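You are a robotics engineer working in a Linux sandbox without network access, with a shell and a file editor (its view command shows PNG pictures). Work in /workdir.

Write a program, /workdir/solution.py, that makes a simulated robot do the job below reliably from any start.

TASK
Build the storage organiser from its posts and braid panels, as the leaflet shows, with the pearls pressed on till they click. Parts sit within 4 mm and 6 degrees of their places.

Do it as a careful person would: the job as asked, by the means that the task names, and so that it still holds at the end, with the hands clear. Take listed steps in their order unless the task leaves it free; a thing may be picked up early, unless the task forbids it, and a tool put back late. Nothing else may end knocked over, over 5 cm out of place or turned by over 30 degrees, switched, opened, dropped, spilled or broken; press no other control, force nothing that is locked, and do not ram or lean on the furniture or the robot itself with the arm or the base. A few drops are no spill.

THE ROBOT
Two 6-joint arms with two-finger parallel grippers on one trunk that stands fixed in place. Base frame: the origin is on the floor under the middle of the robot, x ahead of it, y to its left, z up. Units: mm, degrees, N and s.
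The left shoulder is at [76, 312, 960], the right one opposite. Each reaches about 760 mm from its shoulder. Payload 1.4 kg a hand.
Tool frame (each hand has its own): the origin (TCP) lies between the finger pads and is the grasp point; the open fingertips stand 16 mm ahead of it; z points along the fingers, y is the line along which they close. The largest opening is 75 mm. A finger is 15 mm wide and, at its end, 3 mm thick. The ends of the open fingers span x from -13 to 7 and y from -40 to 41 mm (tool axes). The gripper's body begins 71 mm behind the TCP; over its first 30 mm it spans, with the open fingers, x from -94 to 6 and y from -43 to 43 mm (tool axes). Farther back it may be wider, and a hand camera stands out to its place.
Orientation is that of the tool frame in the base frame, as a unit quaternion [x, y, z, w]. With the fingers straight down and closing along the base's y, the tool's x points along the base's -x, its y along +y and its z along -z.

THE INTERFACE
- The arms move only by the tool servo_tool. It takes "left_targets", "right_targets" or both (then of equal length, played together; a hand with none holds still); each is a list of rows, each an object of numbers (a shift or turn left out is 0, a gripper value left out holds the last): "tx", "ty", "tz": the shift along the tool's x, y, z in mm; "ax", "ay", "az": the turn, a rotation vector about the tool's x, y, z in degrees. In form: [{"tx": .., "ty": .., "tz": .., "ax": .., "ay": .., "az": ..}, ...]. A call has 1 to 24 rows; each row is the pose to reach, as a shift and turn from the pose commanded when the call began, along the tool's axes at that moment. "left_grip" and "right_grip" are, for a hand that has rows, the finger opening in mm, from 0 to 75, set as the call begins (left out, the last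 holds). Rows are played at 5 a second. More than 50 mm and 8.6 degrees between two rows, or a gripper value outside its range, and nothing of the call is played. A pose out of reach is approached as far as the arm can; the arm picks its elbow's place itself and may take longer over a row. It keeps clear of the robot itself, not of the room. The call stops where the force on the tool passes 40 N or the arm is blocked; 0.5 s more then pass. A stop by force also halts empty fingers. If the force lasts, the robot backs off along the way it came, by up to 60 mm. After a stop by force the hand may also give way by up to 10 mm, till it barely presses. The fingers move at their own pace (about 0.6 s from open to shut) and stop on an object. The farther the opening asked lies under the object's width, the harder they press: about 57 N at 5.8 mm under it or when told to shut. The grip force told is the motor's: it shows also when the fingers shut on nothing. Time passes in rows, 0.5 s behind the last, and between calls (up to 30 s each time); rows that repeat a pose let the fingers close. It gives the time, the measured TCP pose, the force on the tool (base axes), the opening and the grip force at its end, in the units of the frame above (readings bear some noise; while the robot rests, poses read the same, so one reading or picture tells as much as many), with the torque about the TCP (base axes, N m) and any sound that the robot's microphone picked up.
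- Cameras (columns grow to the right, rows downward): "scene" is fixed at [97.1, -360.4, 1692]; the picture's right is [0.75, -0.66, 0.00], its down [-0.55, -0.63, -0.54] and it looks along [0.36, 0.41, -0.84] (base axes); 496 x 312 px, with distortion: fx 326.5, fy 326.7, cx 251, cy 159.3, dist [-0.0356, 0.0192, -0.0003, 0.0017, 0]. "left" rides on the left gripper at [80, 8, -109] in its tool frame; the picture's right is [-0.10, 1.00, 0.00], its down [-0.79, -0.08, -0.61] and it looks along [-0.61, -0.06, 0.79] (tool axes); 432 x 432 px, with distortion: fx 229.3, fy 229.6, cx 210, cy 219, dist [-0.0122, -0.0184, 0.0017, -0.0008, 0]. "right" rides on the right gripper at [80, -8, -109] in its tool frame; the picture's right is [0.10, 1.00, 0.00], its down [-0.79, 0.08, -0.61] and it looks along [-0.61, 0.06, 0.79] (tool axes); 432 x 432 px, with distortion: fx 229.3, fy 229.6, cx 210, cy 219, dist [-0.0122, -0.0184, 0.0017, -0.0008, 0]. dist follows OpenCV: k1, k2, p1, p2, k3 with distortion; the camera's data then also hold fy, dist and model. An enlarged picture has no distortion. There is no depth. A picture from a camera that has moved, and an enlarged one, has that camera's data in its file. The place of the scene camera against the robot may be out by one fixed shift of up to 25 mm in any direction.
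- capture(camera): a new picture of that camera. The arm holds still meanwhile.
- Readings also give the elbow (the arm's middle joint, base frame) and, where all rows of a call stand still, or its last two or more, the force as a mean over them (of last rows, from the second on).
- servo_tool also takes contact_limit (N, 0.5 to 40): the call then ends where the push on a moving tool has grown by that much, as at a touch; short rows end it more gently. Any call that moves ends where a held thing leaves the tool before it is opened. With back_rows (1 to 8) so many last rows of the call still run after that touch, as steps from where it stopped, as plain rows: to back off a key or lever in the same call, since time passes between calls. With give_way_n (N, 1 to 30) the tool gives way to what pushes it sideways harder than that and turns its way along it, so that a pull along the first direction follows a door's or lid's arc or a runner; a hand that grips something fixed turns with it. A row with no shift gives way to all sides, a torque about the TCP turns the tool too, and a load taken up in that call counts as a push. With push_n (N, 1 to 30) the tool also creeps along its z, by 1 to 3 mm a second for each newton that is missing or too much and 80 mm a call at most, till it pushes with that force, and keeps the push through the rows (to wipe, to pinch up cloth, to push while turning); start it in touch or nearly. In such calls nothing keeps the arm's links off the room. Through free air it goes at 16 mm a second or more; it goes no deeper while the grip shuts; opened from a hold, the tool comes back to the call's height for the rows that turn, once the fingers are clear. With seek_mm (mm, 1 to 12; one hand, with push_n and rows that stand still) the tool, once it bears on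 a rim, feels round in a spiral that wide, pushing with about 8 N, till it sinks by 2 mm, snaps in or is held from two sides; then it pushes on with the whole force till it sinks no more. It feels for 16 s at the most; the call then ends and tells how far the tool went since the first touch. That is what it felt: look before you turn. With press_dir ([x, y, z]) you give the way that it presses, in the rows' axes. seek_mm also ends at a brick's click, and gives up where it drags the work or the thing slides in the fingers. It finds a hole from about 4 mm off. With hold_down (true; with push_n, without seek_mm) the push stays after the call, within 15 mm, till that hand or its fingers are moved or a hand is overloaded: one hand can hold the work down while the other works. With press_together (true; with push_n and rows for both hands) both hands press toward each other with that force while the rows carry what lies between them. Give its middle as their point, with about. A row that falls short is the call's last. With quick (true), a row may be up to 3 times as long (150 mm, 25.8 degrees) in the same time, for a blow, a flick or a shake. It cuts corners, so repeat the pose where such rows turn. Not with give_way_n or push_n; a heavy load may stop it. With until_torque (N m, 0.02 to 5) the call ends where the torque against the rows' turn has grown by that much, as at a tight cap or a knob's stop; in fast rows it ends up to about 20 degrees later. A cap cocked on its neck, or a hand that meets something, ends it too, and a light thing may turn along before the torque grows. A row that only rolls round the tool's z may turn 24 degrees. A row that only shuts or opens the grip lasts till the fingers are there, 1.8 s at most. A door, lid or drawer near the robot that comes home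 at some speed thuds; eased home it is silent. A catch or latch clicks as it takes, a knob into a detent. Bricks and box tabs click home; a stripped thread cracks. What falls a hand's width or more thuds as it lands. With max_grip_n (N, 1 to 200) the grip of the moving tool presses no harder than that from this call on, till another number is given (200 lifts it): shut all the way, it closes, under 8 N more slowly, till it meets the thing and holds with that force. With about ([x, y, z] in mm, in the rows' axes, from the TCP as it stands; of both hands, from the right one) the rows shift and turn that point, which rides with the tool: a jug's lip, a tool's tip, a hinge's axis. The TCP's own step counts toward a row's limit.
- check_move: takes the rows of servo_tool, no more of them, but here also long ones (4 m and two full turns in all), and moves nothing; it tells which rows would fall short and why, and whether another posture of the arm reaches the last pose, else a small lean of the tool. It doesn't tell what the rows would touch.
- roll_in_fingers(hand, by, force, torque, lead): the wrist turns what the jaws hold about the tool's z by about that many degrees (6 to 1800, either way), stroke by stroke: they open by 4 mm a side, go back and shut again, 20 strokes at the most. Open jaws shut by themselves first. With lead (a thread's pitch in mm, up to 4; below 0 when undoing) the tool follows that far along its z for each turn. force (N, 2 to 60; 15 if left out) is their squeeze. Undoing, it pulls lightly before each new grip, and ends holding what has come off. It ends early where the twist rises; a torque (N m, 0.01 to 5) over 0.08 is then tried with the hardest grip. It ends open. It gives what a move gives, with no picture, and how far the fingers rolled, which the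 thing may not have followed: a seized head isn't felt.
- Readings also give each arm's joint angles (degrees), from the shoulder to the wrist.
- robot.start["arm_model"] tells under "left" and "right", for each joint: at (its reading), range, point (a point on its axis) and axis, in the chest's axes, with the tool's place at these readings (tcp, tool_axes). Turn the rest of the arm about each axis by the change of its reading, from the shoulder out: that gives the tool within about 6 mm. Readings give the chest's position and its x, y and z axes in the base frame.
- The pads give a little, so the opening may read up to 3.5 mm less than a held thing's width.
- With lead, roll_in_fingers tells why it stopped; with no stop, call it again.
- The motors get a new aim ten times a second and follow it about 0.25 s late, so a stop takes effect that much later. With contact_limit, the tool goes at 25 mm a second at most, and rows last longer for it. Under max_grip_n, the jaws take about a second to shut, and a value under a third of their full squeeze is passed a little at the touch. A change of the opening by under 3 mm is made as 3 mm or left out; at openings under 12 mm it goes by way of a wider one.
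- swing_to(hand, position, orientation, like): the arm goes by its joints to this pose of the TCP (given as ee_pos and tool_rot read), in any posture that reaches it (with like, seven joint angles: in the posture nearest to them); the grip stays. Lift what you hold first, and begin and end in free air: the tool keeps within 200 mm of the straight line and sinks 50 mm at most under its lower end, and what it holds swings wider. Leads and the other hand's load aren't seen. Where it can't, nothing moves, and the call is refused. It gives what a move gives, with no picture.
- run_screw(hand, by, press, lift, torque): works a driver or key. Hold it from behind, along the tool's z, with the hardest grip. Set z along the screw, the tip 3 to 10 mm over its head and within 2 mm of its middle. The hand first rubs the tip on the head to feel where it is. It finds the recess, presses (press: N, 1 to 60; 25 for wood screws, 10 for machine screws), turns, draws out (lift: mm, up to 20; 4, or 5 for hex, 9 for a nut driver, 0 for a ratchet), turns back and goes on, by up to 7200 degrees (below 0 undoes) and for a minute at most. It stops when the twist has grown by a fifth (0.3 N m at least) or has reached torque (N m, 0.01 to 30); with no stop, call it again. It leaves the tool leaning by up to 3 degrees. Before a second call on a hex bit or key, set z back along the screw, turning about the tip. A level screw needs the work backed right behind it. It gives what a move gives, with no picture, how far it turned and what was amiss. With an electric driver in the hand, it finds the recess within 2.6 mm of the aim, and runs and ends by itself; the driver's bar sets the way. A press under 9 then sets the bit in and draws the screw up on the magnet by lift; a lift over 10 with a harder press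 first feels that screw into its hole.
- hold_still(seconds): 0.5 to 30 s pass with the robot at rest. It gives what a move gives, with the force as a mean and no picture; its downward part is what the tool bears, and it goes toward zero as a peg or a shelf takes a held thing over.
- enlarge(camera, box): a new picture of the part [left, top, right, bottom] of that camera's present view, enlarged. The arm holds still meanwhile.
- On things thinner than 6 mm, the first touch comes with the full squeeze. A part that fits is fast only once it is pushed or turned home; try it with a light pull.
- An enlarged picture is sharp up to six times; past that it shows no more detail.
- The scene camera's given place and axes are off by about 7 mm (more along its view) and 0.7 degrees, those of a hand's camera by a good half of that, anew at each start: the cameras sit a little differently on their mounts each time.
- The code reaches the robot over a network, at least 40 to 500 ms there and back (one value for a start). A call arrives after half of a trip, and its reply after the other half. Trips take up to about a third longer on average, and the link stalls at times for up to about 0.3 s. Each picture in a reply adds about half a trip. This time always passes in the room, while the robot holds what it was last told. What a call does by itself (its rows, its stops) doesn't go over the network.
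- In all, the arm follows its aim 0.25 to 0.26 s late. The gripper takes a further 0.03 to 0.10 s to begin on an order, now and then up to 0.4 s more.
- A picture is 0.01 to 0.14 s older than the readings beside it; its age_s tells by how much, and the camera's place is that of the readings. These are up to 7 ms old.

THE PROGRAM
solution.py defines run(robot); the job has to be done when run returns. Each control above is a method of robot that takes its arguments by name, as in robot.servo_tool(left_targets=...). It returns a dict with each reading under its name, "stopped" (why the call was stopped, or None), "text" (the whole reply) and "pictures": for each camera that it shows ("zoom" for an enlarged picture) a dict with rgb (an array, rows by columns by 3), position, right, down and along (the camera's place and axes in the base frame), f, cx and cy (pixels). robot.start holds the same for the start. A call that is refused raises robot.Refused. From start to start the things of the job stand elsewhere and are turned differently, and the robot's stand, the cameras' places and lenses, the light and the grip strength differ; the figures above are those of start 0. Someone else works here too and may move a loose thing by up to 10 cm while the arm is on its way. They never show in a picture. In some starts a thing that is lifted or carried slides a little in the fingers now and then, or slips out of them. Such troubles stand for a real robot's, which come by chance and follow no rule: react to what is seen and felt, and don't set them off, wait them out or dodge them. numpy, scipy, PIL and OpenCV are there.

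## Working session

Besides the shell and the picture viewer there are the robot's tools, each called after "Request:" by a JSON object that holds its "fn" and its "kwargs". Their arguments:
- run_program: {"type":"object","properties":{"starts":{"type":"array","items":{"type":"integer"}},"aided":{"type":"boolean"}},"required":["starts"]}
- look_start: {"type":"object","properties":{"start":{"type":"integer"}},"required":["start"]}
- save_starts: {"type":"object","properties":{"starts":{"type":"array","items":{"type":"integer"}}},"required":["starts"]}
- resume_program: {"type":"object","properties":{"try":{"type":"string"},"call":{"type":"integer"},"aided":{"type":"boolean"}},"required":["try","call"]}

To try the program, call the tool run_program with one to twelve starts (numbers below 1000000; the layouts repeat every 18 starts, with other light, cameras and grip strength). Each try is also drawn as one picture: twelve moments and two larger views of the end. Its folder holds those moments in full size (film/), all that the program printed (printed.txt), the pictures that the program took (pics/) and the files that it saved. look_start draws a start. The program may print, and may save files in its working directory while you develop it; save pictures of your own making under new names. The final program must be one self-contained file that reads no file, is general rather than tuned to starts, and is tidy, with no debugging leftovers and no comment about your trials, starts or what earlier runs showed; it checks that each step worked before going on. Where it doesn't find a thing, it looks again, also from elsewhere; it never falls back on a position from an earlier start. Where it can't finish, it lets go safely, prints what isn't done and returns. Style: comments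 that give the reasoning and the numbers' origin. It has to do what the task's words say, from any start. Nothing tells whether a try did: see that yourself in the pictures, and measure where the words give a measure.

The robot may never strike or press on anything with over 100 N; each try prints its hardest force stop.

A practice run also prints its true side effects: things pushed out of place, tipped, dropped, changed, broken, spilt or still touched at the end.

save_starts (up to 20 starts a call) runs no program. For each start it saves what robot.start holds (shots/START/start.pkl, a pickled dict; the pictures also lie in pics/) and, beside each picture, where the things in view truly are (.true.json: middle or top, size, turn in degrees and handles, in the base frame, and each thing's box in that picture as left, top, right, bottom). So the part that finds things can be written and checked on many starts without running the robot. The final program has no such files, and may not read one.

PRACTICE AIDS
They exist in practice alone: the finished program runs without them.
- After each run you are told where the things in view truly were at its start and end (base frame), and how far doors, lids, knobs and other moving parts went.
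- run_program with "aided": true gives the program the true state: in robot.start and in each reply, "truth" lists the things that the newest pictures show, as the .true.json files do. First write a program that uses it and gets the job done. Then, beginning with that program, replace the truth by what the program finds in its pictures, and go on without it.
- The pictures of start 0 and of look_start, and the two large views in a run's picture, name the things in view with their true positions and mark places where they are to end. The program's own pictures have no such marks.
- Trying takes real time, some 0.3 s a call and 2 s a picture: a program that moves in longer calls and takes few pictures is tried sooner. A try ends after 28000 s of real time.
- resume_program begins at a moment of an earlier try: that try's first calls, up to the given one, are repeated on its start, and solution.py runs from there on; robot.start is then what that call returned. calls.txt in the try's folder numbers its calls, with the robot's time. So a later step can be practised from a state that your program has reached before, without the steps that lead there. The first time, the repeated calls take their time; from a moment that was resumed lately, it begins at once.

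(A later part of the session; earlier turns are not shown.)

```bash
cd /workdir && cat src/a_geom.py src/b_parts.py src/c_vision.py
```

```text
import copy
import functools
import itertools

import cv2
import numpy as np
from scipy.spatial import ConvexHull, cKDTree
from scipy.spatial.distance import cdist
from scipy.spatial.transform import Rotation

# ---------------------------------------------------------------- geometry
# A pose is a 4 x 4 matrix. Lengths are mm, angles degrees.

EX, EY, EZ = np.eye(3)


def turn(vector):
    return cv2.Rodrigues(np.radians(np.asarray(vector, float)))[0]


def turn_of(matrix):
    return np.degrees(cv2.Rodrigues(np.ascontiguousarray(matrix))[0][:, 0])


def pose(shift=(0, 0, 0), rot=None):
    out = np.eye(4)
    out[:3, 3] = shift
    if rot is not None:
        out[:3, :3] = rot
    return out


def pose6(six):
    return pose(six[:3], turn(six[3:6]))


def six_of(frame):
    return np.r_[frame[:3, 3], turn_of(frame[:3, :3])]


def flat(x, y, z, yaw):
    return pose((x, y, z), turn((0, 0, yaw)))


def inv(frame):
    return pose(-frame[:3, :3].T @ frame[:3, 3], frame[:3, :3].T)


def apply(frame, points):
    return np.asarray(points, float) @ frame[:3, :3].T + frame[:3, 3]


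def shifted(frame, shift):
    return pose(frame[:3, 3] + shift, frame[:3, :3])


def yaw_of(frame):
    return np.degrees(np.arctan2(frame[1, 0], frame[0, 0]))


def lean_of(frame):
    return np.degrees(np.arccos(np.clip(frame[2, 2], -1, 1)))


def wrap(angle, period=360.0):
    return (angle + period / 2) % period - period / 2


def unit(vector):
    return vector / np.maximum(np.linalg.norm(vector, axis=-1, keepdims=True), 1e-9)


def tool_axes(yaw, tilt, side=0.0):
    """Fingers down, leaned by tilt away from the camera and by side along the closing line."""
    return turn((0, 0, yaw)) @ turn((0, -tilt, 0)) @ turn((side, 0, 0)) @ np.diag([-1.0, 1, -1])


class Solid:
    """A convex body, kept as its corners and its faces (normal . point <= offset)."""

    def __init__(self, corners, faces=None):
        self.corners = np.asarray(corners, float)
        if faces is None:
            faces = np.unique(np.round(ConvexHull(self.corners).equations, 5), axis=0)
        self.faces = faces

    def at(self, frame):
        return Solid(apply(frame, self.corners), self.faces @ inv(frame))

    def hides(self, eye, points, grow=-0.15):
        """Whether the sight line from eye to each point passes through the body."""
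        start = self.faces[:, :3] @ eye + self.faces[:, 3] - grow
        rate = (points - eye) @ self.faces[:, :3].T
        rate[np.abs(rate) < 1e-9] = 1e-9
        cross = -start / rate
        enter = np.where(rate < 0, cross, 0).max(1)
        leave = np.where(rate > 0, cross, 1).min(1)
        return enter < leave

    def distance(self, points):
        """A lower bound of each point's distance, negative inside."""
        return (points @ self.faces[:, :3].T + self.faces[:, 3]).max(-1)


def box(x0, x1, y0, y1, z0, z1):
    faces = np.c_[np.r_[-np.eye(3), np.eye(3)], [min(x0, x1), min(y0, y1), min(z0, z1),
                                                 -max(x0, x1), -max(y0, y1), -max(z0, z1)]]
    return Solid(list(itertools.product((x0, x1), (y0, y1), (z0, z1))), faces)


def lines(segments, step):
    """Samples along straight edges: rows of point (3), direction (3) and polarity.

    Polarity +1 means that the picture is brighter on the left of the direction, as seen
    from the camera; 0 leaves it open.
    """
    rows = []
    for a, b, *sign in segments:
        a, b = np.array(a, float), np.array(b, float)
        length = np.linalg.norm(b - a)
        trim = min(0.22, 1.5 / length)
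        for t in np.linspace(trim, 1 - trim, max(2, int(round(length / step)) + 1)):
            rows.append(np.r_[a + t * (b - a), (b - a) / length, sign[0] if sign else 0])
    return np.array(rows)


def ring(corners, sign=0):
    return [(a, b, sign) for a, b in zip(corners, list(corners[1:]) + [corners[0]])]


def square(x, y, z, half):
    return [(x - half, y - half, z), (x + half, y - half, z),
            (x + half, y + half, z), (x - half, y + half, z)]


# ---------------------------------------------------------------- the kit
# Sizes were measured in enlarged pictures of the parts.

BOARD_Z = 749.0                  # top of the black work board; the table is 9 mm lower
TABLE_Z = 740.0
BASE_Z = 765.0                   # top of the base
PITCH = 100.0                    # between neighbouring holes of the base
HOLE = 6.3                       # half width of a hole
TENON, TENON_LENGTH = 5.8, 12.0  # half width and length of a post's foot
POST_HEIGHT = 66.0               # from its shoulder to its top
CORE, LUG, GROOVE = 6.0, 11.0, 3.9
STUD_RADIUS, STUD_HEIGHT = 2.95, 8.5
BALL_RADIUS, BALL_Z = 12.0, 18.3
COLLAR_RADIUS, COLLAR_HEIGHT = 11.1, 11.0
PANEL_HALF, PANEL_THICK, PANEL_HEIGHT, STILE = 43.0, 3.0, 62.0, 5.0
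DIVIDER_HEIGHT = 108.0
CORNERS = [(1, 1), (-1, 1), (-1, -1), (1, -1)]


class Shape:
    """Convex solids for hiding and collisions, and the edges that a camera can see."""

    def __init__(self, solids, segments, step, curved=None):
        self.solids, self.curved = solids, curved
        self.straight = lines(segments, step) if segments else np.zeros((0, 7))
        corners = np.vstack([solid.corners for solid in solids] or [np.zeros((1, 3))])
        self.centre, self.half = (corners.max(0) + corners.min(0)) / 2, np.ptp(corners, axis=0) / 2
        self.height = 2 * self.half[2]
        self.bounds = box(*np.c_[corners.min(0), corners.max(0)].ravel())

    def skin(self):
        """Points all over the bounding box, about 11 mm apart."""
        cells = np.stack(np.meshgrid(*[np.linspace(-1, 1, int(h / 5.5) + 2) for h in self.half]), -1)
        return self.centre + self.half * cells[np.abs(cells).max(-1) == 1]

    def edges(self, eye):
        rows = self.straight
        for solid in self.solids:
            rows = rows[~solid.hides(eye, rows[:, :3], -0.35)]
        return np.r_[rows, self.curved(eye)] if self.curved else rows


def circle(centre, axis, radius, count):
    u = unit(np.cross(axis, EX if abs(axis[0]) < 0.9 else EY))
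    v = np.cross(axis, u)
    angle = np.linspace(0, 2 * np.pi, count, endpoint=False)[:, None]
    out = np.cos(angle) * u + np.sin(angle) * v
    return np.c_[centre + radius * out, np.cross(axis, out), np.zeros(count)]


def flanks(eye, radius, z0, z1, count):
    """The two outlines of an upright cylinder."""
    spread = np.arccos(min(1.0, radius / max(np.hypot(*eye[:2]), 1e-6)))
    angles = np.arctan2(eye[1], eye[0]) + np.array([-spread, spread])
    return np.array([(radius * np.cos(a), radius * np.sin(a), z, 0, 0, 1, 0)
                     for a in angles for z in np.linspace(z0, z1, count)])


def prism(radius, z0, z1):
    return Solid(np.r_[circle(z0 * EZ, EZ, radius, 12), circle(z1 * EZ, EZ, radius, 12)][:, :3])


def stud_edges(eye):
    rim = circle((POST_HEIGHT + STUD_HEIGHT) * EZ, EZ, STUD_RADIUS - 1.3, 12)
    foot = circle(POST_HEIGHT * EZ, EZ, STUD_RADIUS, 16)
    return np.r_[flanks(eye, STUD_RADIUS, POST_HEIGHT + 1, POST_HEIGHT + 6, 5),
                 rim[rim[:, :2] @ eye[:2] < 0], foot[foot[:, :2] @ eye[:2] > 0]]


def post_shape(stud):
    """A square core with a lug at each corner; the origin is at the shoulder over the tenon."""
    top = POST_HEIGHT
    solids = [box(-CORE, CORE, -CORE, CORE, 0, top),
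              box(-TENON, TENON, -TENON, TENON, -TENON_LENGTH, 0)]
    segments = ring(square(0, 0, -TENON_LENGTH, TENON))
    outer, inner = LUG - 0.2, GROOVE + 0.2    # the lugs' edges are slightly rounded
    for sx, sy in CORNERS:
        solids.append(box(sx * GROOVE, sx * LUG, sy * GROOVE, sy * LUG, 0, top))
        outline = [(sx * x, sy * y) for x, y in
                   [(CORE, inner), (outer, inner), (outer, outer), (inner, outer), (inner, CORE)]]
        segments += [((x, y, 1), (x, y, top - 1)) for x, y in outline[1:4]]
        for z in (0.2, top - 0.2):
            segments += [((*a, z), (*b, z)) for a, b in zip(outline, outline[1:])] * 2
        segments += [((sx * TENON, sy * TENON, -TENON_LENGTH), (sx * TENON, sy * TENON, 0))] * 2
    for axis in (turn((0, 0, 90 * k)) for k in range(4)):
        segments.append((axis @ (CORE - 0.2, -GROOVE, top - 0.2), axis @ (CORE - 0.2, GROOVE, top - 0.2)))
    if stud:
        solids.append(prism(STUD_RADIUS, top, top + STUD_HEIGHT - 0.7))
    return Shape(solids, segments, 3.5, stud_edges if stud else None)


def pearl_edges(eye):
    """The ball's outline, the collar's flanks and rims, and the socket's mouth."""
    centre = BALL_Z * EZ
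    reach = np.linalg.norm(eye - centre)
    toward = (eye - centre) / reach
    ball = circle(centre + toward * BALL_RADIUS ** 2 / reach, toward,
                  BALL_RADIUS * np.sqrt(1 - (BALL_RADIUS / reach) ** 2), 56)
    ball = ball[~COLLAR.hides(eye, ball[:, :3], 0.5) & (ball[:, 2] > COLLAR_HEIGHT + 1)]
    rows = [flanks(eye, COLLAR_RADIUS, 1.5, COLLAR_HEIGHT - 1.5, 7)]
    for z, facing in ((0.2, eye[2] < 0), (COLLAR_HEIGHT - 0.2, eye[2] > COLLAR_HEIGHT)):
        rim = circle(z * EZ, EZ, COLLAR_RADIUS - 0.15, 40)
        rows.append(rim[facing | (((eye[:2] - rim[:, :2]) * rim[:, :2]).sum(1) > 0)])
    if eye[2] < -0.25 * reach:
        rows.append(circle(0 * EZ, EZ, 4.1, 16))
    rows = np.vstack(rows)
    sight = rows[:, :3] - eye
    along = np.clip((sight @ (centre - eye)) / (sight ** 2).sum(1), 0, 1)
    clear = np.linalg.norm(eye + along[:, None] * sight - centre, axis=1) > BALL_RADIUS + 0.2
    return np.r_[ball, rows[clear]]


def plate_shape(xs, ys, half_x, half_y, thick):
    """A drilled plate; the origin is the middle of its top, which is lighter than its holes."""
    holes = [edge for x in xs for y in ys for edge in ring(square(x, y, 0, HOLE), -1)]
    return Shape([box(-half_x, half_x, -half_y, half_y, -thick, 0)], holes, 2.0)


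def panel_shape():
    """Rope between two wooden stiles; the origin is the middle of the foot, x the face's normal."""
    t, w, h = PANEL_THICK, PANEL_HALF, PANEL_HEIGHT
    segments = [((x, -w, z), (x, w, z)) for x in (-t, t) for z in (0, h)]
    for y in (-w, w):
        segments += ring([(-t, y, 0), (t, y, 0), (t, y, h), (-t, y, h)]) * 2
        segments += [((x, y * (1 - STILE / w), 0), (x, y * (1 - STILE / w), h)) for x in (-t, t)]
    return Shape([box(-t, t, -w, w, 0, h)], segments, 5.0)


def divider_shape():
    """A board of a panel's size with a handle on top."""
    def slab(outline):
        return Solid([(x, y, z) for x in (-PANEL_THICK, PANEL_THICK) for y, z in outline])

    def mirrored(half):
        return half + [(-y, z) for y, z in half[::-1]]

    foot = [(PANEL_HALF, 0), (PANEL_HALF, PANEL_HEIGHT), (35, 68)]
    handle = [(35, 96), (31.5, 104.5), (23, DIVIDER_HEIGHT)]
    slot = [(15, 78), (22, 81), (25, 88), (22, 95), (15, 98)]
    solids = [slab(mirrored(foot)), slab(mirrored([(35, 68), (35, 78)])), slab(mirrored([(34, 98)] + handle[1:]))]
    solids += [box(-PANEL_THICK, PANEL_THICK, sign * 25, sign * 35, 78, 98) for sign in (-1, 1)]
    segments = [edge for x in (-PANEL_THICK, PANEL_THICK) for outline in (foot + handle, slot)
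                for edge in ring([(x, y, z) for y, z in mirrored(outline)])]
    segments += [((-PANEL_THICK, y, z), (PANEL_THICK, y, z)) for y, z in mirrored(foot[:2])]
    return Shape(solids, segments, 4.0)


COLLAR = prism(COLLAR_RADIUS, 0, COLLAR_HEIGHT)
PEARL = Shape([COLLAR, Solid(np.vstack([circle((BALL_Z + BALL_RADIUS * np.sin(a)) * EZ, EZ,
                                               BALL_RADIUS * np.cos(a), 8)[:, :3]
                                        for a in np.radians([-35, 0, 35, 70])]))],
              [], 0, pearl_edges)
LIGHT_POST, DARK_POST = post_shape(True), post_shape(False)
BASE = plate_shape((-PITCH / 2, PITCH / 2), (-PITCH, 0, PITCH), 70.5, 120.5, 16)
BLOCK = plate_shape((-35, 35), (-60, 0, 60), 55, 80, 13)
STAND = Shape([box(-10, 10, -50, 50, 0, 15)], [], 0)
BOARD = Shape([box(-160, 160, -440, 440, TABLE_Z - BOARD_Z, 0)],
              ring([(160 * sx, 440 * sy, 0) for sx, sy in CORNERS]), 12)
LEAFLET = Shape([box(0, 15, -210, 210, 0, 297)], ring([(0, -210, 0), (0, 210, 0), (0, 210, 297), (0, -210, 297)]), 12)
PANEL, DIVIDER = panel_shape(), divider_shape()
SHAPES = {"light post": LIGHT_POST, "dark post": DARK_POST, "red panel": PANEL,
          "green panel": PANEL, "divider": DIVIDER, "pearl": PEARL}


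# ---------------------------------------------------------------- seeing


class Body:
    """A rigid thing whose pose can be fitted. A hand is a body that carries a camera."""

    def __init__(self, shape, frame, kind=""):
        self.shape, self.pose, self.kind = shape, frame, kind
        self.shade = self.moves = 0


class Picture:
    """One picture, taken from hand (a Body) by the camera at mount in the tool's frame."""

    def __init__(self, raw):
        self.rgb = np.asarray(raw["rgb"]).astype(np.float32)
        self.focal = np.array([raw["f"], raw.get("fy", raw["f"])])
        self.centre = np.array([raw["cx"], raw["cy"]])
        self.dist = raw.get("dist")
        axes = np.array([raw["right"], raw["down"], raw["along"]]).T
        self.read = pose(raw["position"], Rotation.from_matrix(axes).as_matrix())
        self.hand = self.mount = self.side = None
        self.maps = {}

    @property
    def camera(self):
        return self.hand.pose @ self.mount

    def pixels(self, points):
        """Where points, given in the camera's frame, appear."""
        xy = points[..., :2] / np.maximum(points[..., 2:], 5)
        if self.dist is not None:
            k1, k2, p1, p2 = self.dist[:4]
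            x, y = xy[..., 0], xy[..., 1]
            r2 = np.minimum(x * x + y * y, 2.2)
            gain = 1 + k1 * r2 + k2 * r2 * r2
            xy = np.stack([x * gain + 2 * p1 * x * y + p2 * (r2 + 2 * x * x),
                           y * gain + p1 * (r2 + 2 * y * y) + 2 * p2 * x * y], -1)
        return xy * self.focal + self.centre

    def project(self, points):
        return self.pixels(apply(inv(self.camera), points))

    def inside(self, uv, border=3):
        limit = np.array(self.rgb.shape[1::-1]) - 1 - border
        return ((uv > border) & (uv < limit)).all(-1)

    def sample(self, uv, image=None):
        image = self.rgb if image is None else image
        flat_uv = np.clip(uv.reshape(-1, 2), -9, 9999).astype(np.float32)
        count = len(flat_uv)
        grid = np.resize(flat_uv, (count // 1024 + 1, 1024, 2))
        out = cv2.remap(image, grid, None, cv2.INTER_LINEAR, borderMode=cv2.BORDER_REPLICATE)
        return out.reshape((-1,) + image.shape[2:])[:count].reshape(uv.shape[:-1] + image.shape[2:])

    def hidden(self, points, bodies, grow=0.8):
        """Which points are out of sight behind the fingers or these bodies."""
        eye = self.camera[:3, 3]
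        out = np.zeros(len(points), bool)
        for body in [self.hand, *bodies]:
            frame = inv(body.pose)
            local_eye, local = apply(frame, eye), apply(frame, points)
            near = body.shape.bounds.hides(local_eye, local, grow) & ~out
            if near.any():
                out[near] = np.any([solid.hides(local_eye, local[near], grow) for solid in body.shape.solids], 0)
        return out

    def visible_edges(self, body, others):
        rows = body.shape.edges(apply(inv(body.pose), self.camera[:3, 3]))
        points = apply(body.pose, rows[:, :3])
        local = apply(inv(self.camera), points)
        keep = self.inside(self.pixels(local)) & (local[:, 2] > 20)
        if body is not self.hand:
            keep[keep] = ~self.hidden(points[keep], [o for o in others if o is not body])
        return rows[keep]

    def normals(self, frame, rows):
        """Pixels and edge normals of a body's edge samples, the body being at frame."""
        local = inv(self.camera) @ frame
        uv = self.pixels(apply(local, rows[:, :3]))
        along = unit(self.pixels(apply(local, rows[:, :3] + 0.2 * rows[:, 3:6])) - uv)
        return uv, np.c_[along[:, 1], -along[:, 0]]

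    def find_edges(self, uv, normal, polarity, reach):
        """The likeliest edge within reach (px) along each normal, and its contrast."""
        offsets = np.arange(-np.ceil(reach) - 2, np.ceil(reach) + 2.01, 0.5)
        grid = uv[:, None] + offsets[None, :, None] * normal[:, None]
        along = np.c_[-normal[:, 1], normal[:, 0]][:, None]
        profile = sum(self.sample(grid + k * along) for k in (-1.5, -0.5, 0.5, 1.5)) / 4
        step = profile[:, 4:] + profile[:, 3:-1] - profile[:, 1:-3] - profile[:, :-4]
        size = np.linalg.norm(step, axis=2)
        size[step.sum(2) * polarity[:, None] < 0] = 0
        peak = (size[:, 1:-1] >= size[:, :-2]) & (size[:, 1:-1] > size[:, 2:])
        contrast = peak * size[:, 1:-1] / (profile.sum(2)[:, 3:-3] + 120)
        offsets = offsets[3:-3]
        best = np.argmax(np.sqrt(contrast) * np.exp(-0.5 * (offsets / reach) ** 2), 1)
        row = np.arange(len(best))
        a, b, c = (size[row, best + k] for k in range(3))
        found = offsets[best] + 0.25 * np.clip((a - c) / np.minimum(a - 2 * b + c, -1e-6), -1, 1)
        return uv + found[:, None] * normal, contrast[row, best]

    def edge_map(self, blur):
        """The local structure tensor of the log colours, which lighting leaves much alone."""
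        blur = round(max(blur, 0.5) * 2) / 2
        if blur not in self.maps:
            log = cv2.GaussianBlur(np.log(self.rgb + 30), (0, 0), max(0.7, 0.5 * blur))
            gx, gy = (cv2.Sobel(log, cv2.CV_32F, *d, scale=max(1, blur ** 0.5) / 8) for d in ((1, 0), (0, 1)))
            tensor = np.dstack([(gx * gx).sum(2), (gx * gy).sum(2), (gy * gy).sum(2)])
            self.maps[blur] = cv2.GaussianBlur(tensor, (0, 0), 0.7 * blur)
        return self.maps[blur]

    def edge_score(self, uv, normal, blur):
        """From 0 to 1: how clearly an edge with this normal passes through each pixel."""
        xx, xy, yy = np.moveaxis(self.sample(uv, self.edge_map(blur)), -1, 0)
        nx, ny = normal[..., 0], normal[..., 1]
        across = np.maximum(xx * nx * nx + 2 * xy * nx * ny + yy * ny * ny, 0)
        strength = np.maximum(np.sqrt(across) - 1.5 * np.sqrt(np.maximum(xx + yy - across, 0)), 0)
        return strength / (strength + 0.06) * self.inside(uv)

    def tints(self):
        """From 0 to 1, how far each pixel stands out from those round it: as wood or gold, and as a leaf."""
        if "tints" not in self.maps:
            red, green, blue = np.moveaxis(np.log(cv2.GaussianBlur(self.rgb, (0, 0), 1) + 10), -1, 0)

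            def peaks(cue, angle):
                size = int(self.focal[0] * np.radians(angle))
                return cv2.morphologyEx(cue, cv2.MORPH_TOPHAT, np.ones((size, size), np.uint8))
            warm = peaks(np.minimum(red - blue, 2 * (green - blue)), 12)
            leaf = np.maximum(peaks(red - green - np.maximum(green - blue, 0), 4), 1.5 * peaks(green - red, 4) - 0.15)
            self.maps["tints"] = np.sqrt(np.clip(np.dstack([warm, leaf]) - 0.15, 0, 0.7) / 0.7)
        return self.maps["tints"]

    def scale(self, point):
        """Pixels per mm at a point."""
        return self.focal[0] / max(apply(inv(self.camera), point)[2], 30)


class Fit:
    """Fits the poses of bodies and hands to the edges in pictures, held by soft ties."""

    def __init__(self, pictures, others=()):
        self.pictures, self.others = list(pictures), list(others)
        self.free, self.shown, self.ties = [], [], []
        self.counts, self.support, self.information = {}, {}, None

    def tie(self, body, sigma, frame=None, to=None, axes=None, shown=True):
        """body lies at frame (on the body to, else in the room) within sigma.

        sigma holds three shifts and three turns, along the axes of the pose axes, which is
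        given in the body's own frame.
        """
        if frame is None:
            frame = body.pose if to is None else inv(to.pose) @ body.pose
        self.ties.append((body, to, frame, np.eye(4) if axes is None else axes, np.array(sigma, float)))
        if body not in self.free:
            self.free.append(body)
            if shown:
                self.shown.append(body)
        return self

    def tie_hands(self, shift=0.7, angle=0.15):
        """The calibrated arm is good to about this much (its gears' play remains)."""
        for hand in {id(p.hand): p.hand for p in self.pictures}.values():
            self.tie(hand, [shift] * 3 + [angle] * 3, shown=False)
        return self

    def slot(self, body):
        return slice(6 * self.free.index(body), 6 * self.free.index(body) + 6)

    def measure(self, reach):
        found = []
        for picture in self.pictures:
            for body in self.shown:
                rows = picture.visible_edges(body, self.shown + self.others)
                if len(rows):
                    scale = picture.scale(apply(body.pose, rows[:, :3].mean(0)))
                    pixels = float(np.clip(reach * scale, 1.5, 25))
                    uv, normal = picture.normals(body.pose, rows)
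                    edge, contrast = picture.find_edges(uv, normal, rows[:, 6], pixels)
                    found.append((picture, body, rows[:, :3], edge, normal, contrast, pixels, scale))
        return found

    def step(self, found):
        size = 6 * len(self.free)
        matrix, gradient = np.zeros((size, size)), np.zeros(size)
        self.counts = {body: np.zeros(2) for body in self.shown}
        for picture, body, points, edge, normal, contrast, pixels, scale in found:
            to_camera = inv(picture.camera) @ body.pose
            local = apply(to_camera, points)
            miss = ((picture.pixels(local) - edge) * normal).sum(1)
            slope = np.c_[normal, -(normal * local[:, :2]).sum(1) / local[:, 2]] * picture.focal[0] / local[:, 2:]
            rows = np.zeros((len(miss), size))
            in_body = slope @ to_camera[:3, :3]
            rows[:, self.slot(body)] = np.c_[in_body, np.radians(np.cross(points, in_body))]
            if picture.hand in self.free:
                in_hand = slope @ picture.mount[:3, :3].T
                lever = apply(picture.mount, local)
                rows[:, self.slot(picture.hand)] -= np.c_[in_hand, np.radians(np.cross(lever, in_hand))]
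            # Samples on one edge share their errors, so each counts as rather noisy.
            noise = np.hypot(0.45, 0.2 * scale)
            weight = np.clip(contrast / 0.08 - 0.25, 0, 1) / (1 + (miss / (0.55 * pixels)) ** 2) ** 2 / noise ** 2
            matrix += rows.T @ (weight[:, None] * rows)
            gradient += rows.T @ (weight * miss)
            self.counts[body] += ((contrast > 0.03) & (np.abs(miss) < max(0.7, 0.4 * scale))).sum(), len(miss)
        self.support = {body: self.borne_out([body]) for body in self.shown}
        self.information = matrix.copy()
        for body, to, frame, axes, sigma in self.ties:
            relative = body.pose if to is None else inv(to.pose) @ body.pose
            miss = six_of(inv(frame @ axes) @ relative @ axes) / sigma
            rows = np.zeros((6, size))
            rows[:, self.slot(body)] = adjoint(inv(axes)) / sigma[:, None]
            if to in self.free:
                rows[:, self.slot(to)] = -adjoint(inv(relative @ axes)) / sigma[:, None]
            matrix += rows.T @ rows
            gradient += rows.T @ miss
        change = -np.linalg.solve(matrix, gradient)
        for body in self.free:
            body.pose = body.pose @ pose6(change[self.slot(body)])

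    def borne_out(self, bodies):
        """The share and the number of these bodies' edge samples that the pictures confirm."""
        good, total = sum(self.counts[body] for body in bodies)
        return good / max(total, 1), int(good)

    def solve(self, reaches=(2.5, 1.5, 0.9, 0.6)):
        """reaches: how far (mm) to look for each edge, pass by pass."""
        for reach in reaches:
            found = self.measure(reach)
            for _ in range(3):
                self.step(found)
        return self


def adjoint(frame):
    """Carries a small motion (mm, degrees) from a frame's axes to those of its parent."""
    rot = frame[:3, :3]
    out = np.zeros((6, 6))
    out[:3, :3] = out[3:, 3:] = rot
    out[:3, 3:] = np.radians(np.cross(frame[:3, 3], rot.T).T)
    return out


def best_shift(pictures, bodies, shifts, step, others=()):
    """The shift at which some bodies, moved together, match the pictures best, and its score."""
    total, count = np.zeros(len(shifts)), 10
    for picture, body in itertools.product(pictures, bodies):
        rows = picture.visible_edges(body, others)
        rows = rows[::max(1, len(rows) // 130)]
        if len(rows) >= 8:
            _, normal = picture.normals(body.pose, rows)
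            points = apply(body.pose, rows[:, :3])
            blur = 0.4 * step * picture.scale(points.mean(0))
            total += picture.edge_score(picture.project(points + shifts[:, None]), normal[None], blur).sum(1)
            count += len(rows)
    # Among equals, the smallest shift wins.
    index = np.argmax(total - 0.01 * np.linalg.norm(shifts, axis=1))
    return shifts[index], total[index] / count


def search(pictures, body, frames, shifts, step, others=()):
    """Moves body to the best of the frames, each tried at all shifts; returns the score."""
    best = (-1.0, body.pose)
    for body.pose in frames:
        shift, score = best_shift(pictures, [body], shifts, step, others)
        if score > best[0]:
            best = (score, shifted(body.pose, shift))
    body.pose = best[1]
    return best[0]


def grid(reach, step, first=EX, second=EY, second_reach=None):
    """Shifts that cover a rectangle."""
    a, b = (np.linspace(-r, r, 2 * int(round(r / step)) + 1)
            for r in (reach, reach if second_reach is None else second_reach))
    return (a[:, None, None] * first + b[None, :, None] * second).reshape(-1, 3)


def across_sight(picture, point, reach, step):
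    """Shifts that cover a cube round a point, coarsely along the line of sight."""
    sight = unit(point - picture.camera[:3, 3])
    first = unit(np.cross(sight, picture.camera[:3, 1]))
    plane = grid(reach, step, first, np.cross(sight, first))
    return np.vstack([plane + depth * sight for depth in np.linspace(-reach, reach, 2 * int(reach / 5) + 1) * (reach >= 5)])
```

```bash
cd /workdir && cat src/d_kin.py src/e_arm.py src/f_plan.py
```

```text
# ---------------------------------------------------------------- the arms' geometry
# side is +1 for the left arm and -1 for the right. The six moving joints' axes, points and
# ranges are those of robot.start["arm_model"], turned to the posture REST.

REST = np.array([0.0, 0, 90, 0, 90, 0])
RANGE = np.array([[-148, 173], [-88, 118], [2, 175], [-88, 88], [2, 178], [-118, 118]], float)
JOINT_POINTS = np.array([(60, 0, 960), (80, 0, 960), (80, 0, 1224), (325, 0, 1284),
                         (399, 0, 1284), (399, 0, 1284)], float)
UPPER_ARM, FOREARM, ELBOW_BEND = 264.0, np.hypot(245, 60), np.arctan2(60, 245)
WRIST_LINK, TOOL_LENGTH, TOOL_OFFSET = 74.0, 166.3, 44.0
WRIST = np.array([-TOOL_OFFSET, 0, -TOOL_LENGTH - WRIST_LINK])     # its first joint, in the tool's frame


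def chain(side, joints):
    """The tool's pose, and each joint's axis and point."""
    frame, axes, points = np.eye(4), [], []
    for axis, point, angle in zip((-side * EZ, EY, EY, EY, side * EZ, -side * EX),
                                  JOINT_POINTS + 300 * side * EY, joints - REST):
        axes.append(frame[:3, :3] @ axis)
        points.append(apply(frame, point))
        rot = turn(axis * angle)
        frame = frame @ pose(point - rot @ point, rot)
    tool = pose((399 + TOOL_LENGTH, 300 * side, 1284 - TOOL_OFFSET), turn((0, 90, 0)))
    return frame @ tool, np.array(axes), np.array(points)


def joints_for(side, tool):
    """The elbow-up posture for a pose; out of reach, the elbow comes out straight."""
    rot = tool[:3, :3]
    wrist = tool[:3, 3] - TOOL_LENGTH * rot[:, 2] - TOOL_OFFSET * rot[:, 0] - (60, 300 * side, 960)
    swing = np.arctan2(wrist[1], wrist[0])
    local = turn((0, 0, -np.degrees(swing))) @ rot
    pitch = np.arctan2(-local[2, 2], local[0, 2])
    sway = np.arcsin(np.clip(local[1, 2], -1, 1))
    across = (turn((0, np.degrees(pitch), 0)) @ turn((0, 0, np.degrees(sway)))).T @ local[:, 0]
    out = np.hypot(*wrist[:2]) - 20 - WRIST_LINK * np.cos(pitch)
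    up = wrist[2] + WRIST_LINK * np.sin(pitch)
    cosine = (out ** 2 + up ** 2 - UPPER_ARM ** 2 - FOREARM ** 2) / (2 * UPPER_ARM * FOREARM)
    bend = np.arccos(np.clip(cosine, -1, 1))
    shoulder = np.arctan2(out, up) - np.arctan2(FOREARM * np.sin(bend), UPPER_ARM + FOREARM * np.cos(bend))
    elbow = bend + ELBOW_BEND
    return np.degrees([-side * swing, shoulder, elbow, pitch + np.pi / 2 - shoulder - elbow,
                       np.pi / 2 + side * sway, -side * np.arctan2(across[1], -across[2])])


def joint_room(joints):
    """Degrees left to the nearest limit; a nearly straight elbow or a locked wrist counts as one."""
    room = np.minimum(joints - RANGE[:, 0], RANGE[:, 1] - joints)
    return min(room.min(), (joints[2] - 26) / 2, room[4] - 8)


def camera_mount(side):
    """Where the hand's camera is meant to sit, in the tool's frame."""
    axes = [[-0.0974 * side, -0.787, -0.6092], [0.9952, -0.077 * side, -0.0597 * side], [0, -0.6122, 0.7907]]
    return pose((80.1, 7.8 * side, -109.6), Rotation.from_matrix(axes).as_matrix())


def hand_shape(opening):
    """The fingers and the gripper's body as the hand's own camera sees them."""
    solids, segments = [box(-94, 8, -62, 62, -130, -64)], []
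    for sign in (-1, 1):
        def at(x, y, z):
            return x, sign * (opening / 2 + y), z
        solids.append(Solid([at(x, y, z) for x, z, thick in
                             [(6.5, 15, 2), (-8, 15, 2), (-46, -42, 2), (8, -54, 22), (8, -72, 23), (-60, -72, 23)]
                             for y in (0, thick)]))
        segments += [(at(-11.7, 0, 10), at(-38.1, 0, -30), -sign), (at(7, 1.9, 11), at(7, 5.6, -10), sign),
                     (at(7, 7.1, -16), at(7.5, 19.9, -48), sign)] + [(at(5.8, 0.2, 14), at(5.8, 1.4, 14), sign)] * 2
    shape = Shape(solids, [], 0)
    shape.outline = Shape([], segments, 2.5)
    return shape


@functools.lru_cache(64)
def hand_points(opening):
    """Points on the fingers, the gripper's body, the wrist, and the camera with its rod."""
    finger = [(x, opening / 2 + y, z)
              for z, back, thick in [(16, -8, 2.5), (7, -14, 3), (-3, -20, 4.5), (-14, -27, 7),
                                     (-26, -35, 11), (-38, -43, 16), (-50, -52, 21), (-66, -68, 23)]
              for x in np.linspace(back, 7, 2 - back // 12) for y in (0, thick)]
    body = [(x, y, -71) for x in np.linspace(-94, 6, 7) for y in np.linspace(-43, 43, 6)]
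    wrist = [circle(np.array([-TOOL_OFFSET, 0, z]), EZ, 36, 10)[:, :3] for z in (-105, -135, -165, -195)]
    rod = [(x, 0, -120) for x in range(0, 80, 12)]
    camera = [(x, y, z) for x, z in [(72, -115), (80, -109), (88, -103), (94, -111), (100, -119)]
              for y in (-19, -9, 0, 9, 19)]
    return np.vstack([finger, np.array(finger) * (1, -1, 1), body, *wrist, rod, camera])


# The fingers, the body with the wrist, and the camera, as things for the other hand to keep clear of.
HAND_BOXES = [Shape([solid], [], 0) for solid in (box(-60, 8, -50, 50, -64, 16), box(-94, 8, -62, 62, -260, -64),
                                                  box(8, 100, -20, 20, -130, -100))]


def arms_gap(joints, other_joints, side):
    """About how far apart the two arms are; the robot stops them at some 35 mm of this measure."""
    def balls(side, joints):
        tool, _, points = chain(side, joints)
        links = np.vstack([np.linspace(a, b, 6) for a, b in zip(points[1:4], points[2:5])])
        hand = apply(tool, hand_points(75)[::3])
        return np.r_[links, hand], np.r_[np.full(len(links), 45), np.zeros(len(hand))]
    (centres, radii), (other_centres, other_radii) = balls(side, joints), balls(-side, other_joints)
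    return (cdist(centres, other_centres) - radii[:, None] - other_radii).min()


class ArmErrors:
    """What lies between an arm's readings and its true pose: six joint offsets, a shift and lean
    of its root, a small pose error of the hand and a sag of the three pitch joints."""

    SIGMA = np.array([1.2, 2.5, 3, 4, 1.5, 3, 12, 8, 6, 0.6, 0.6, 0.2, 1, 1, 1, 0.3, 0.3, 0.3, 0.8, 0.8, 0.8])

    def __init__(self, side, values):
        self.side, self.values = side, values
        root = pose((60, 300 * side, 960))
        self.root, self.hand = root @ pose6(values[6:12]) @ inv(root), pose6(values[12:18])

    def offsets(self, joints):
        links = np.sin(np.radians(np.cumsum(joints[1:4]))) * (UPPER_ARM, FOREARM, 120)
        levers = np.cumsum(links[::-1])[::-1] / 300
        return self.values[:6] + np.r_[0, self.values[18:] * levers, 0, 0]

    def true(self, joints):
        return self.root @ chain(self.side, joints + self.offsets(joints))[0] @ self.hand

    def joints(self, tool):
        """The readings at which the tool truly stands at this pose."""
        joints = joints_for(self.side, inv(self.root) @ tool @ inv(self.hand))
        return joints - self.offsets(joints - self.values[:6])


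class Calibration:
    """Learns both arms' errors, and each drilled plate's x, y and yaw, from pictures of the plates."""

    def __init__(self):
        self.errors = {side: ArmErrors(side, np.zeros(len(ArmErrors.SIGMA))) for side in (1, -1)}
        self.mount = {side: camera_mount(side) for side in (1, -1)}
        self.plates, self.sightings = {}, []

    def place(self, picture):
        """Gives a picture the best known pose of its camera."""
        picture.mount = self.mount[picture.side]
        picture.joints = joints_for(picture.side, picture.read @ inv(camera_mount(picture.side)))
        picture.hand.pose = self.errors[picture.side].true(picture.joints)
        return picture

    def add(self, picture, plate, information):
        """Notes where a picture shows a plate; information is the fit's, in the plate's axes."""
        self.plates.setdefault(plate.shape, np.array([*plate.pose[:2, 3], yaw_of(plate.pose)]))
        spread = np.linalg.inv(information + 1e-4 * np.eye(6)) + np.diag([0.5] * 3 + [0.1] * 3) ** 2
        self.sightings.append((picture.side, picture.joints, inv(picture.camera) @ plate.pose, plate.shape,
                               np.linalg.cholesky(np.linalg.inv(spread)).T))

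    def plate(self, shape):
        x, y, yaw = self.plates[shape]
        return flat(x, y, BOARD_Z + shape.height, yaw)

    def solve(self, passes=1):
        shapes, count = list(self.plates), len(ArmErrors.SIGMA)
        sigma = np.r_[ArmErrors.SIGMA, ArmErrors.SIGMA, np.full(3 * len(shapes), 1e4)]
        values = np.concatenate([self.errors[1].values, self.errors[-1].values, *self.plates.values()])
        for _ in range(passes):
            matrix, gradient = np.diag(sigma ** -2), values / sigma ** 2
            for side, joints, seen, shape, weight in self.sightings:
                used = np.r_[np.arange(count) + (count if side < 0 else 0),
                             2 * count + 3 * shapes.index(shape) + np.arange(3)]
                read = chain(side, joints)[0][:3, 3]

                def miss(part):
                    tool = ArmErrors(side, part[:count]).true(joints)
                    plate = flat(*part[count:-1], BOARD_Z + shape.height, part[-1])
                    # The readings are right to some millimetres, which pins the frame itself.
                    return np.r_[weight @ six_of(inv(tool @ self.mount[side] @ seen) @ plate),
                                 (tool[:3, 3] - read) / 20]

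                now = miss(values[used])
                slope = np.array([miss(values[used] + 0.02 * d) - now for d in np.eye(len(used))]).T / 0.02
                trust = 1 / max(1.0, np.linalg.norm(now) / 5)
                matrix[np.ix_(used, used)] += trust * slope.T @ slope
                gradient[used] += trust * slope.T @ now
            values = values - np.linalg.solve(matrix, gradient)
        self.errors = {1: ArmErrors(1, values[:count]), -1: ArmErrors(-1, values[count:2 * count])}
        self.plates = dict(zip(shapes, values[2 * count:].reshape(-1, 3)))

    def find_mount(self, pictures):
        """The fingers alone stay put in the median of a camera's pictures, and show where it sits."""
        median = copy.copy(pictures[0])
        median.rgb, median.maps = np.median([p.rgb for p in pictures], 0), {}
        median.hand, median.mount = Body(Shape([], [], 0), np.eye(4)), camera_mount(median.side)
        fingers, axes = Body(pictures[0].hand.shape.outline, np.eye(4)), median.mount[:3, :3].T
        search([median], fingers, [pose(axes[2] * depth) for depth in (-6, 0, 6)], grid(9, 1, *axes[:2]), 1)
        fit = Fit([median]).tie(fingers, [3, 3, 3, 0.25, 0.25, 0.25], np.eye(4), axes=median.mount).solve()
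        self.mount[median.side] = inv(fingers.pose) @ median.mount
        return fit.support[fingers][0]


# ---------------------------------------------------------------- moving
# The joints stick and slip, in jumps of up to half a degree, so small corrections do not work.
# A pose is reached well only by a run-up that turns every joint the same way each time.

RUN_UP = np.array([0.7, -1.5, -1.2, 2.5, 2.5, 2.5])      # degrees; raises the hand by about 20 mm
RUN_UP_LAG = np.array([-0.07, 0.25, 0.13, -0.68, -0.36, -0.5])    # command minus reading after it
FRICTION = np.array([0.08, 0.3, 0.2, 0.55, 0.42, 0.5])   # degrees that a turning joint trails by
STIFFNESS = np.array([430.0, 430, 300, 10, 10, 10])      # N m per radian, from pressing on the table
WRIST_ONLY = np.array([0, 0, 0, 1, 1, 1])


class Trouble(Exception):
    """A step did not work; the job looks round again and goes on from what it finds."""


class Arm:
    """One arm with its hand and camera. Poses that come in and go out are true poses."""

    def __init__(self, robot, calibration, side):
        self.robot, self.calibration, self.side = robot, calibration, side
        self.name = "left" if side > 0 else "right"
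        self.lens = [robot.start["pictures"][self.name][key] for key in ("f", "cx", "cy")]
        self.shoulder = JOINT_POINTS[0] + 300 * side * EY
        self.lag, self.heard = RUN_UP_LAG.copy(), ""
        self.held = self.grasp = None        # the part in the fingers, and its pose in the tool's frame
        self.note(robot.start)
        self.command, self.in_step = self.joints, False
        self.home = pose((250, 400 * side, 1000), tool_axes(0, 0))     # before its shoulder, out of the way

    def note(self, reply):
        self.reply = reply
        rot = Rotation.from_quat(reply[self.name + "_tool_rot"]).as_matrix()
        self.joints = joints_for(self.side, pose(reply[self.name + "_ee_pos"], rot))
        self.width = reply[self.name + "_width"]
        self.force = np.array(reply[self.name + "_ft_force"])
        self.heard += str(reply.get("heard") or "")

    @property
    def pose(self):
        return self.pose_at(self.joints)

    def pose_at(self, joints):
        return self.calibration.errors[self.side].true(joints)

    def joints_at(self, tool):
        return self.calibration.errors[self.side].joints(tool)

    def room(self, tool):
        return joint_room(self.joints_at(tool))

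    def row(self, start, end):
        return six_of(inv(chain(self.side, start)[0]) @ chain(self.side, end)[0])

    def cut(self, start, end):
        """A move of the joints in steps as short as the servo asks for."""
        for count in itertools.count(1):
            leg = np.linspace(start, end, count + 1)
            if all(np.linalg.norm(row[:3]) < 44 and np.linalg.norm(row[3:]) < 7.5 for row in map(self.row, leg, leg[1:])):
                return list(leg[1:])

    def play(self, commands, grip=None, **options):
        """Plays joint commands as rows of the servo."""
        path = [joints for start, end in zip([self.command, *commands], commands) for joints in self.cut(start, end)]
        if grip is not None:
            options[self.name + "_grip"] = float(grip)
        while path:
            # Far from a call's start, a small turn would show as a large step between two rows.
            rows = list(itertools.takewhile(lambda row: np.linalg.norm(row[3:]) < 80,
                                            (self.row(self.command, joints) for joints in path[:24])))
            targets = [dict(zip(("tx", "ty", "tz", "ax", "ay", "az"), row.tolist())) for row in rows]
            self.note(self.robot.servo_tool(**{self.name + "_targets": targets}, **options))
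            self.command, path = path[len(rows) - 1], path[len(rows):]
            if self.reply["stopped"] or "out of reach" in self.reply["text"]:
                self.command, self.in_step = self.joints, False
                raise Trouble("the %s arm did not get there: %s" % (self.name, self.reply["stopped"] or "out of reach"))

    def swing(self, joints):
        """A move in free air. Unlike rows it is absolute, so the command is known again after it."""
        read = chain(self.side, joints)[0]
        self.note(self.robot.swing_to(hand=self.name, position=read[:3, 3].tolist(),
                                      orientation=Rotation.from_matrix(read[:3, :3]).as_quat().tolist()))
        self.command, self.in_step = joints, not self.reply["stopped"]

    def follow(self, path, rest=0, **options):
        """Goes through joint readings; each command leads by the joint's friction."""
        if min(map(joint_room, path)) < min(-4, joint_room(self.joints) - 1):
            raise Trouble("the way is out of the %s arm's reach" % self.name)
        steps = np.diff([self.joints, *path], axis=0)
        commands = [joints + FRICTION * np.clip(step / 0.1, -1, 1) for joints, step in zip(path, steps)]
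        self.play(commands + commands[-1:] * rest, **options)

    def straight(self, start, end, step):
        change = turn_of(end[:3, :3] @ start[:3, :3].T)
        count = int(max(np.linalg.norm(end[:3, 3] - start[:3, 3]) / step, np.linalg.norm(change) / 5)) + 1
        return [self.joints_at(pose(start[:3, 3] + t * (end[:3, 3] - start[:3, 3]), turn(t * change) @ start[:3, :3]))
                for t in np.linspace(0, 1, count + 1)[1:]]

    def line(self, tool, step=15.0, **options):
        self.follow(self.straight(self.pose, tool, step), **options)

    def fingers(self, opening, **options):
        self.play([self.command] * 5, grip=opening, **options)

    def relax(self):
        """Takes the strain off the wrist, so that the hand stays put when it lets go."""
        self.play([np.where(WRIST_ONLY, self.joints, self.command)] * 2)

    def slopes(self, point):
        """How a point of the room that rides with the tool moves, in mm per degree of each joint."""
        tool, axes, points = chain(self.side, self.joints)
        back = self.pose @ inv(tool)
        return np.radians(np.cross(axes @ back[:3, :3].T, point - apply(back, points))).T

    def bias(self, point, force):
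        """What to add to the joints' commands for the tool to push with force (N) at a point."""
        return np.degrees(np.degrees(self.slopes(point)).T @ force / 1000 / STIFFNESS)

    def dip(self, point, depth):
        """The turn of the shoulder that lowers a point. While it alone turns, nothing else slips."""
        return np.eye(6)[1] * depth / -self.slopes(point)[2, 1]

    def misses(self, contact, points):
        """How far points of the tool would land from their places at contact after a dip."""
        now, goal = apply(self.pose, points), apply(contact, points)
        landing = self.joints + self.dip(now[0], now[0, 2] - goal[0, 2])
        return apply(self.pose_at(landing), points) - goal

    def poise(self, contact, points, gap, within):
        """Stops gap over contact, such that a dip takes the points there within so many mm."""
        for tried in range(7):
            goal = self.joints_at(contact) - self.dip(apply(contact, points[0]), gap)
            self.play([goal + self.lag + RUN_UP * share for share in (1, 1, 1, 0.67, 0.33, 0, 0)])
            self.lag = 0.5 * self.lag + 0.5 * np.clip(self.command - self.joints, -3 * FRICTION, 3 * FRICTION)
            miss = np.abs(self.misses(contact, points)[:, :2]).max()
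            if miss < within * (1 + 0.15 * tried):
                break
        return miss

    def look(self, point=None, size=None, frame=None):
        """A picture; with point and size (mm), or a frame (pixels), an enlarged one of that spot."""
        if point is not None:
            focal, *centre = self.lens
            x, y, z = apply(inv(self.pose @ self.calibration.mount[self.side]), point)
            half = int(np.clip(focal * size / 2 / z * (1 + (x * x + y * y) / z ** 2 / 2), 36, 215))
            u, v = np.clip(centre + focal * np.array([x, y]) / z, half, 431 - half)
            frame = [int(u) - half, int(v) - half, int(u) + half, int(v) + half]
        if frame:
            raw = self.robot.enlarge(camera=self.name, box=frame)["pictures"]["zoom"]
        else:
            raw = self.robot.capture(camera=self.name)["pictures"][self.name]
        picture = Picture(raw)
        picture.side, picture.hand = self.side, Body(hand_shape(self.width), np.eye(4))
        return self.calibration.place(picture)


# ---------------------------------------------------------------- planning

APPROACH = 42.0      # the hand stops this far before a grasp and looks
SLACK = 6.0          # a plan that is not cheaper by this much is not worth looking for


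class Obstacles:
    """The bounding boxes of some bodies, over the table."""

    def __init__(self, bodies):
        self.frames = np.array([inv(b.pose @ pose(b.shape.centre)) for b in bodies])
        self.halves = np.array([b.shape.half for b in bodies])

    def distances(self, points):
        local = points @ self.frames[:, :3, :3].transpose(0, 2, 1) + self.frames[:, None, :3, 3]
        out = np.abs(local) - self.halves[:, None]
        return (np.linalg.norm(np.maximum(out, 0), axis=2) + np.minimum(out.max(2), 0)).min(0)

    def clearance(self, points):
        return min(self.distances(points).min(), points[:, 2].min() - TABLE_Z)

    def hand_gap(self, tools, opening):
        """The least gap round a hand at these poses; its fingertips may come 5 mm nearer the table."""
        points = hand_points(opening)
        return min(self.clearance(apply(tool, points) + 5 * EZ * (points[:, 2:] > 0)) for tool in tools)


def backed(tool, distance):
    return tool @ pose((0, 0, -distance))


def raised(arm, tool, height):
    """The pose that much higher, drawn toward the shoulder where the arm would not reach it."""
    inward = unit((arm.shoulder - tool[:3, 3]) * (1, 1, 0))
    for pull in np.linspace(0, 1.5 * height, 16):
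        higher = shifted(tool, height * EZ + pull * inward)
        if arm.room(higher) > 0:
            break
    return higher


def route(arm, goal, obstacles, points):
    """Up, across by the joints and down again, as low as leaves room; returns the three legs."""
    start, best = arm.pose, (-np.inf, None)

    def clearance(path):
        return min([obstacles.clearance(apply(arm.pose_at(joints), points)) - 500 * (joint_room(joints) < -4)
                    for joints in path], default=99)

    ends = [[arm.straight(tool, raised(arm, tool, h), 20) if h else [] for h in (0, 30, 60, 100, 150)]
            for tool in (start, goal)]
    # A leg is blamed only for coming closer to things than its end has to be.
    needed = [min(clearance([arm.joints_at(tool)]) - 2, 15) for tool in (start, goal)]
    spare = [[clearance(leg) - need for leg in legs] for legs, need in zip(ends, needed)]
    for i, j in sorted(itertools.product(range(5), repeat=2), key=sum):
        up, down = [arm.joints] + ends[0][i], [arm.joints_at(goal)] + ends[1][j]
        shift = np.linalg.norm(arm.pose_at(up[-1])[:3, 3] - arm.pose_at(down[-1])[:3, 3])
        count = int(max(shift / 30, np.abs(down[-1] - up[-1]).max() / 5)) + 3
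        across = [up[-1] + (down[-1] - up[-1]) * (1 - np.cos(t)) / 2 for t in np.linspace(0, np.pi, count)]
        margin = min(spare[0][i], spare[1][j])
        if margin > best[0]:
            margin = min(margin, clearance(across) - min(25, 4 + shift / 8))
        if margin > best[0]:
            best = (margin, (up[1:], across[1:], down[-2::-1]))
        if margin >= 0:
            break
    return best[1]


def is_upright(part):
    return lean_of(part.pose) < 30


class Grasp:
    """A way to take a part: the tool's pose, and the part's pose in the tool's frame once it is held.

    A part turns to suit the fingers, so where the reach is short they may come in askew.
    """

    def __init__(self, part, point, yaw, width, tilt, skew, side, cost):
        lying = not is_upright(part)
        centre = apply(part.pose, point) + 3 * EZ * lying
        # The fingertips end 16 mm ahead, so a lying part is taken nearer to them.
        self.tool, square_on = (backed(pose(centre, axes), 4 * lying)
                                for axes in (tool_axes(yaw + skew, tilt, side), tool_axes(yaw, tilt)))
        self.held, self.width, self.cost = inv(square_on) @ part.pose, width, cost
        self.skew = abs(skew) + 2 * abs(side)
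        self.opening = self.goal = None


def grasps(part):
    """The ways to take a part, the plainest first."""
    frame, upright = part.pose, is_upright(part)
    along = np.degrees(np.arctan2(frame[1, 2], frame[0, 2]))
    tilts, skews, sides = range(-10 if upright else -35, 56 if upright else 46, 5), (0,), (0,)
    if part.shape in (PANEL, DIVIDER):
        holds = [((0, y, part.shape.height - depth), yaw_of(frame) + k, 6, abs(y) / 4 + 14 - depth)
                 for k in (90, -90) for y in (0, -12, 12, -22, 22) for depth in (14, 7)]
        tilts, skews, sides = range(-31, 54, 7), (0, 8, 16, 24), (0, 7, -7)
    elif part.shape is PEARL and upright:
        holds = [((0, 0, 19), yaw, 23, 0) for yaw in range(0, 360, 20)]
    elif part.shape is PEARL:
        holds = [((0, 0, 16), along + k, 23, 0) for k in (0, 180)] + [((0, 0, 15), along + k, 30, 12) for k in (90, -90)]
        skews = (0, 15)
    elif upright:
        holds = [((0, 0, z), yaw_of(frame) + k, 22, (z - 46) / 2) for k in (0, 90, 180, 270) for z in (46, 55)]
        skews = (0, 12, 24)
    else:
        holds = [((0, 0, z), along + k, 22, 0) for k in (0, 180) for z in (50, 33)]
        skews = (0, 12, 24, 34)
    ways = [(cost + 1.5 * abs(skew) + 3 * abs(side) + abs(tilt - 18) / 3, point, yaw, width, tilt, skew, side)
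            for (point, yaw, width, cost), tilt, skew, side
            in itertools.product(holds, tilts, {sign * skew for skew in skews for sign in (1, -1)}, sides)]
    for cost, *way in sorted(ways):
        yield Grasp(part, *way, cost)


def reach_cost(arm, tools):
    room = np.inf
    for tool in tools:
        room = min(room, arm.room(tool))
        if room < 0.5:
            return np.inf
    return 2 * max(0, 9 - room)


def gap_cost(gap):
    return np.inf if gap < -3 else 4 * max(0, 8 - gap) + 8 * max(0, 1 - gap)


def plan(arm, part, goals, obstacles):
    """The cheapest grasp that takes part to one of the goals, or None.

    goals(grasp) yields, for each way of putting it down: what the step needs to know, the tool's
    poses on the way, and a cost. Costs are points for whatever makes a move less sure.
    """
    best, best_cost = None, np.inf
    for grasp in grasps(part):
        if grasp.cost >= best_cost - SLACK:
            break
        approach = [backed(grasp.tool, distance) for distance in (0, 20, APPROACH)]
        cost = grasp.cost + reach_cost(arm, [grasp.tool, approach[2], shifted(grasp.tool, 16 * EZ)])
        if cost >= best_cost - SLACK:
            continue
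        for spare in (22, 14):
            opening = grasp.width + spare + grasp.skew / 2
            extra = gap_cost(obstacles.hand_gap(approach, opening)) + (22 - spare)
            if spare == 22 or extra < least:
                least, grasp.opening = extra, opening
            if least < 8:
                break
        for goal, tools, extra in goals(grasp) if cost + least < best_cost else ():
            total = cost + least + extra
            if total < best_cost:
                total += reach_cost(arm, tools)
            if total < best_cost:
                total += gap_cost(obstacles.hand_gap(tools, grasp.width + 12))
            if total < best_cost:
                best, best_cost, grasp.goal = grasp, total, goal
    if best:
        best.cost = best_cost
    return best
```

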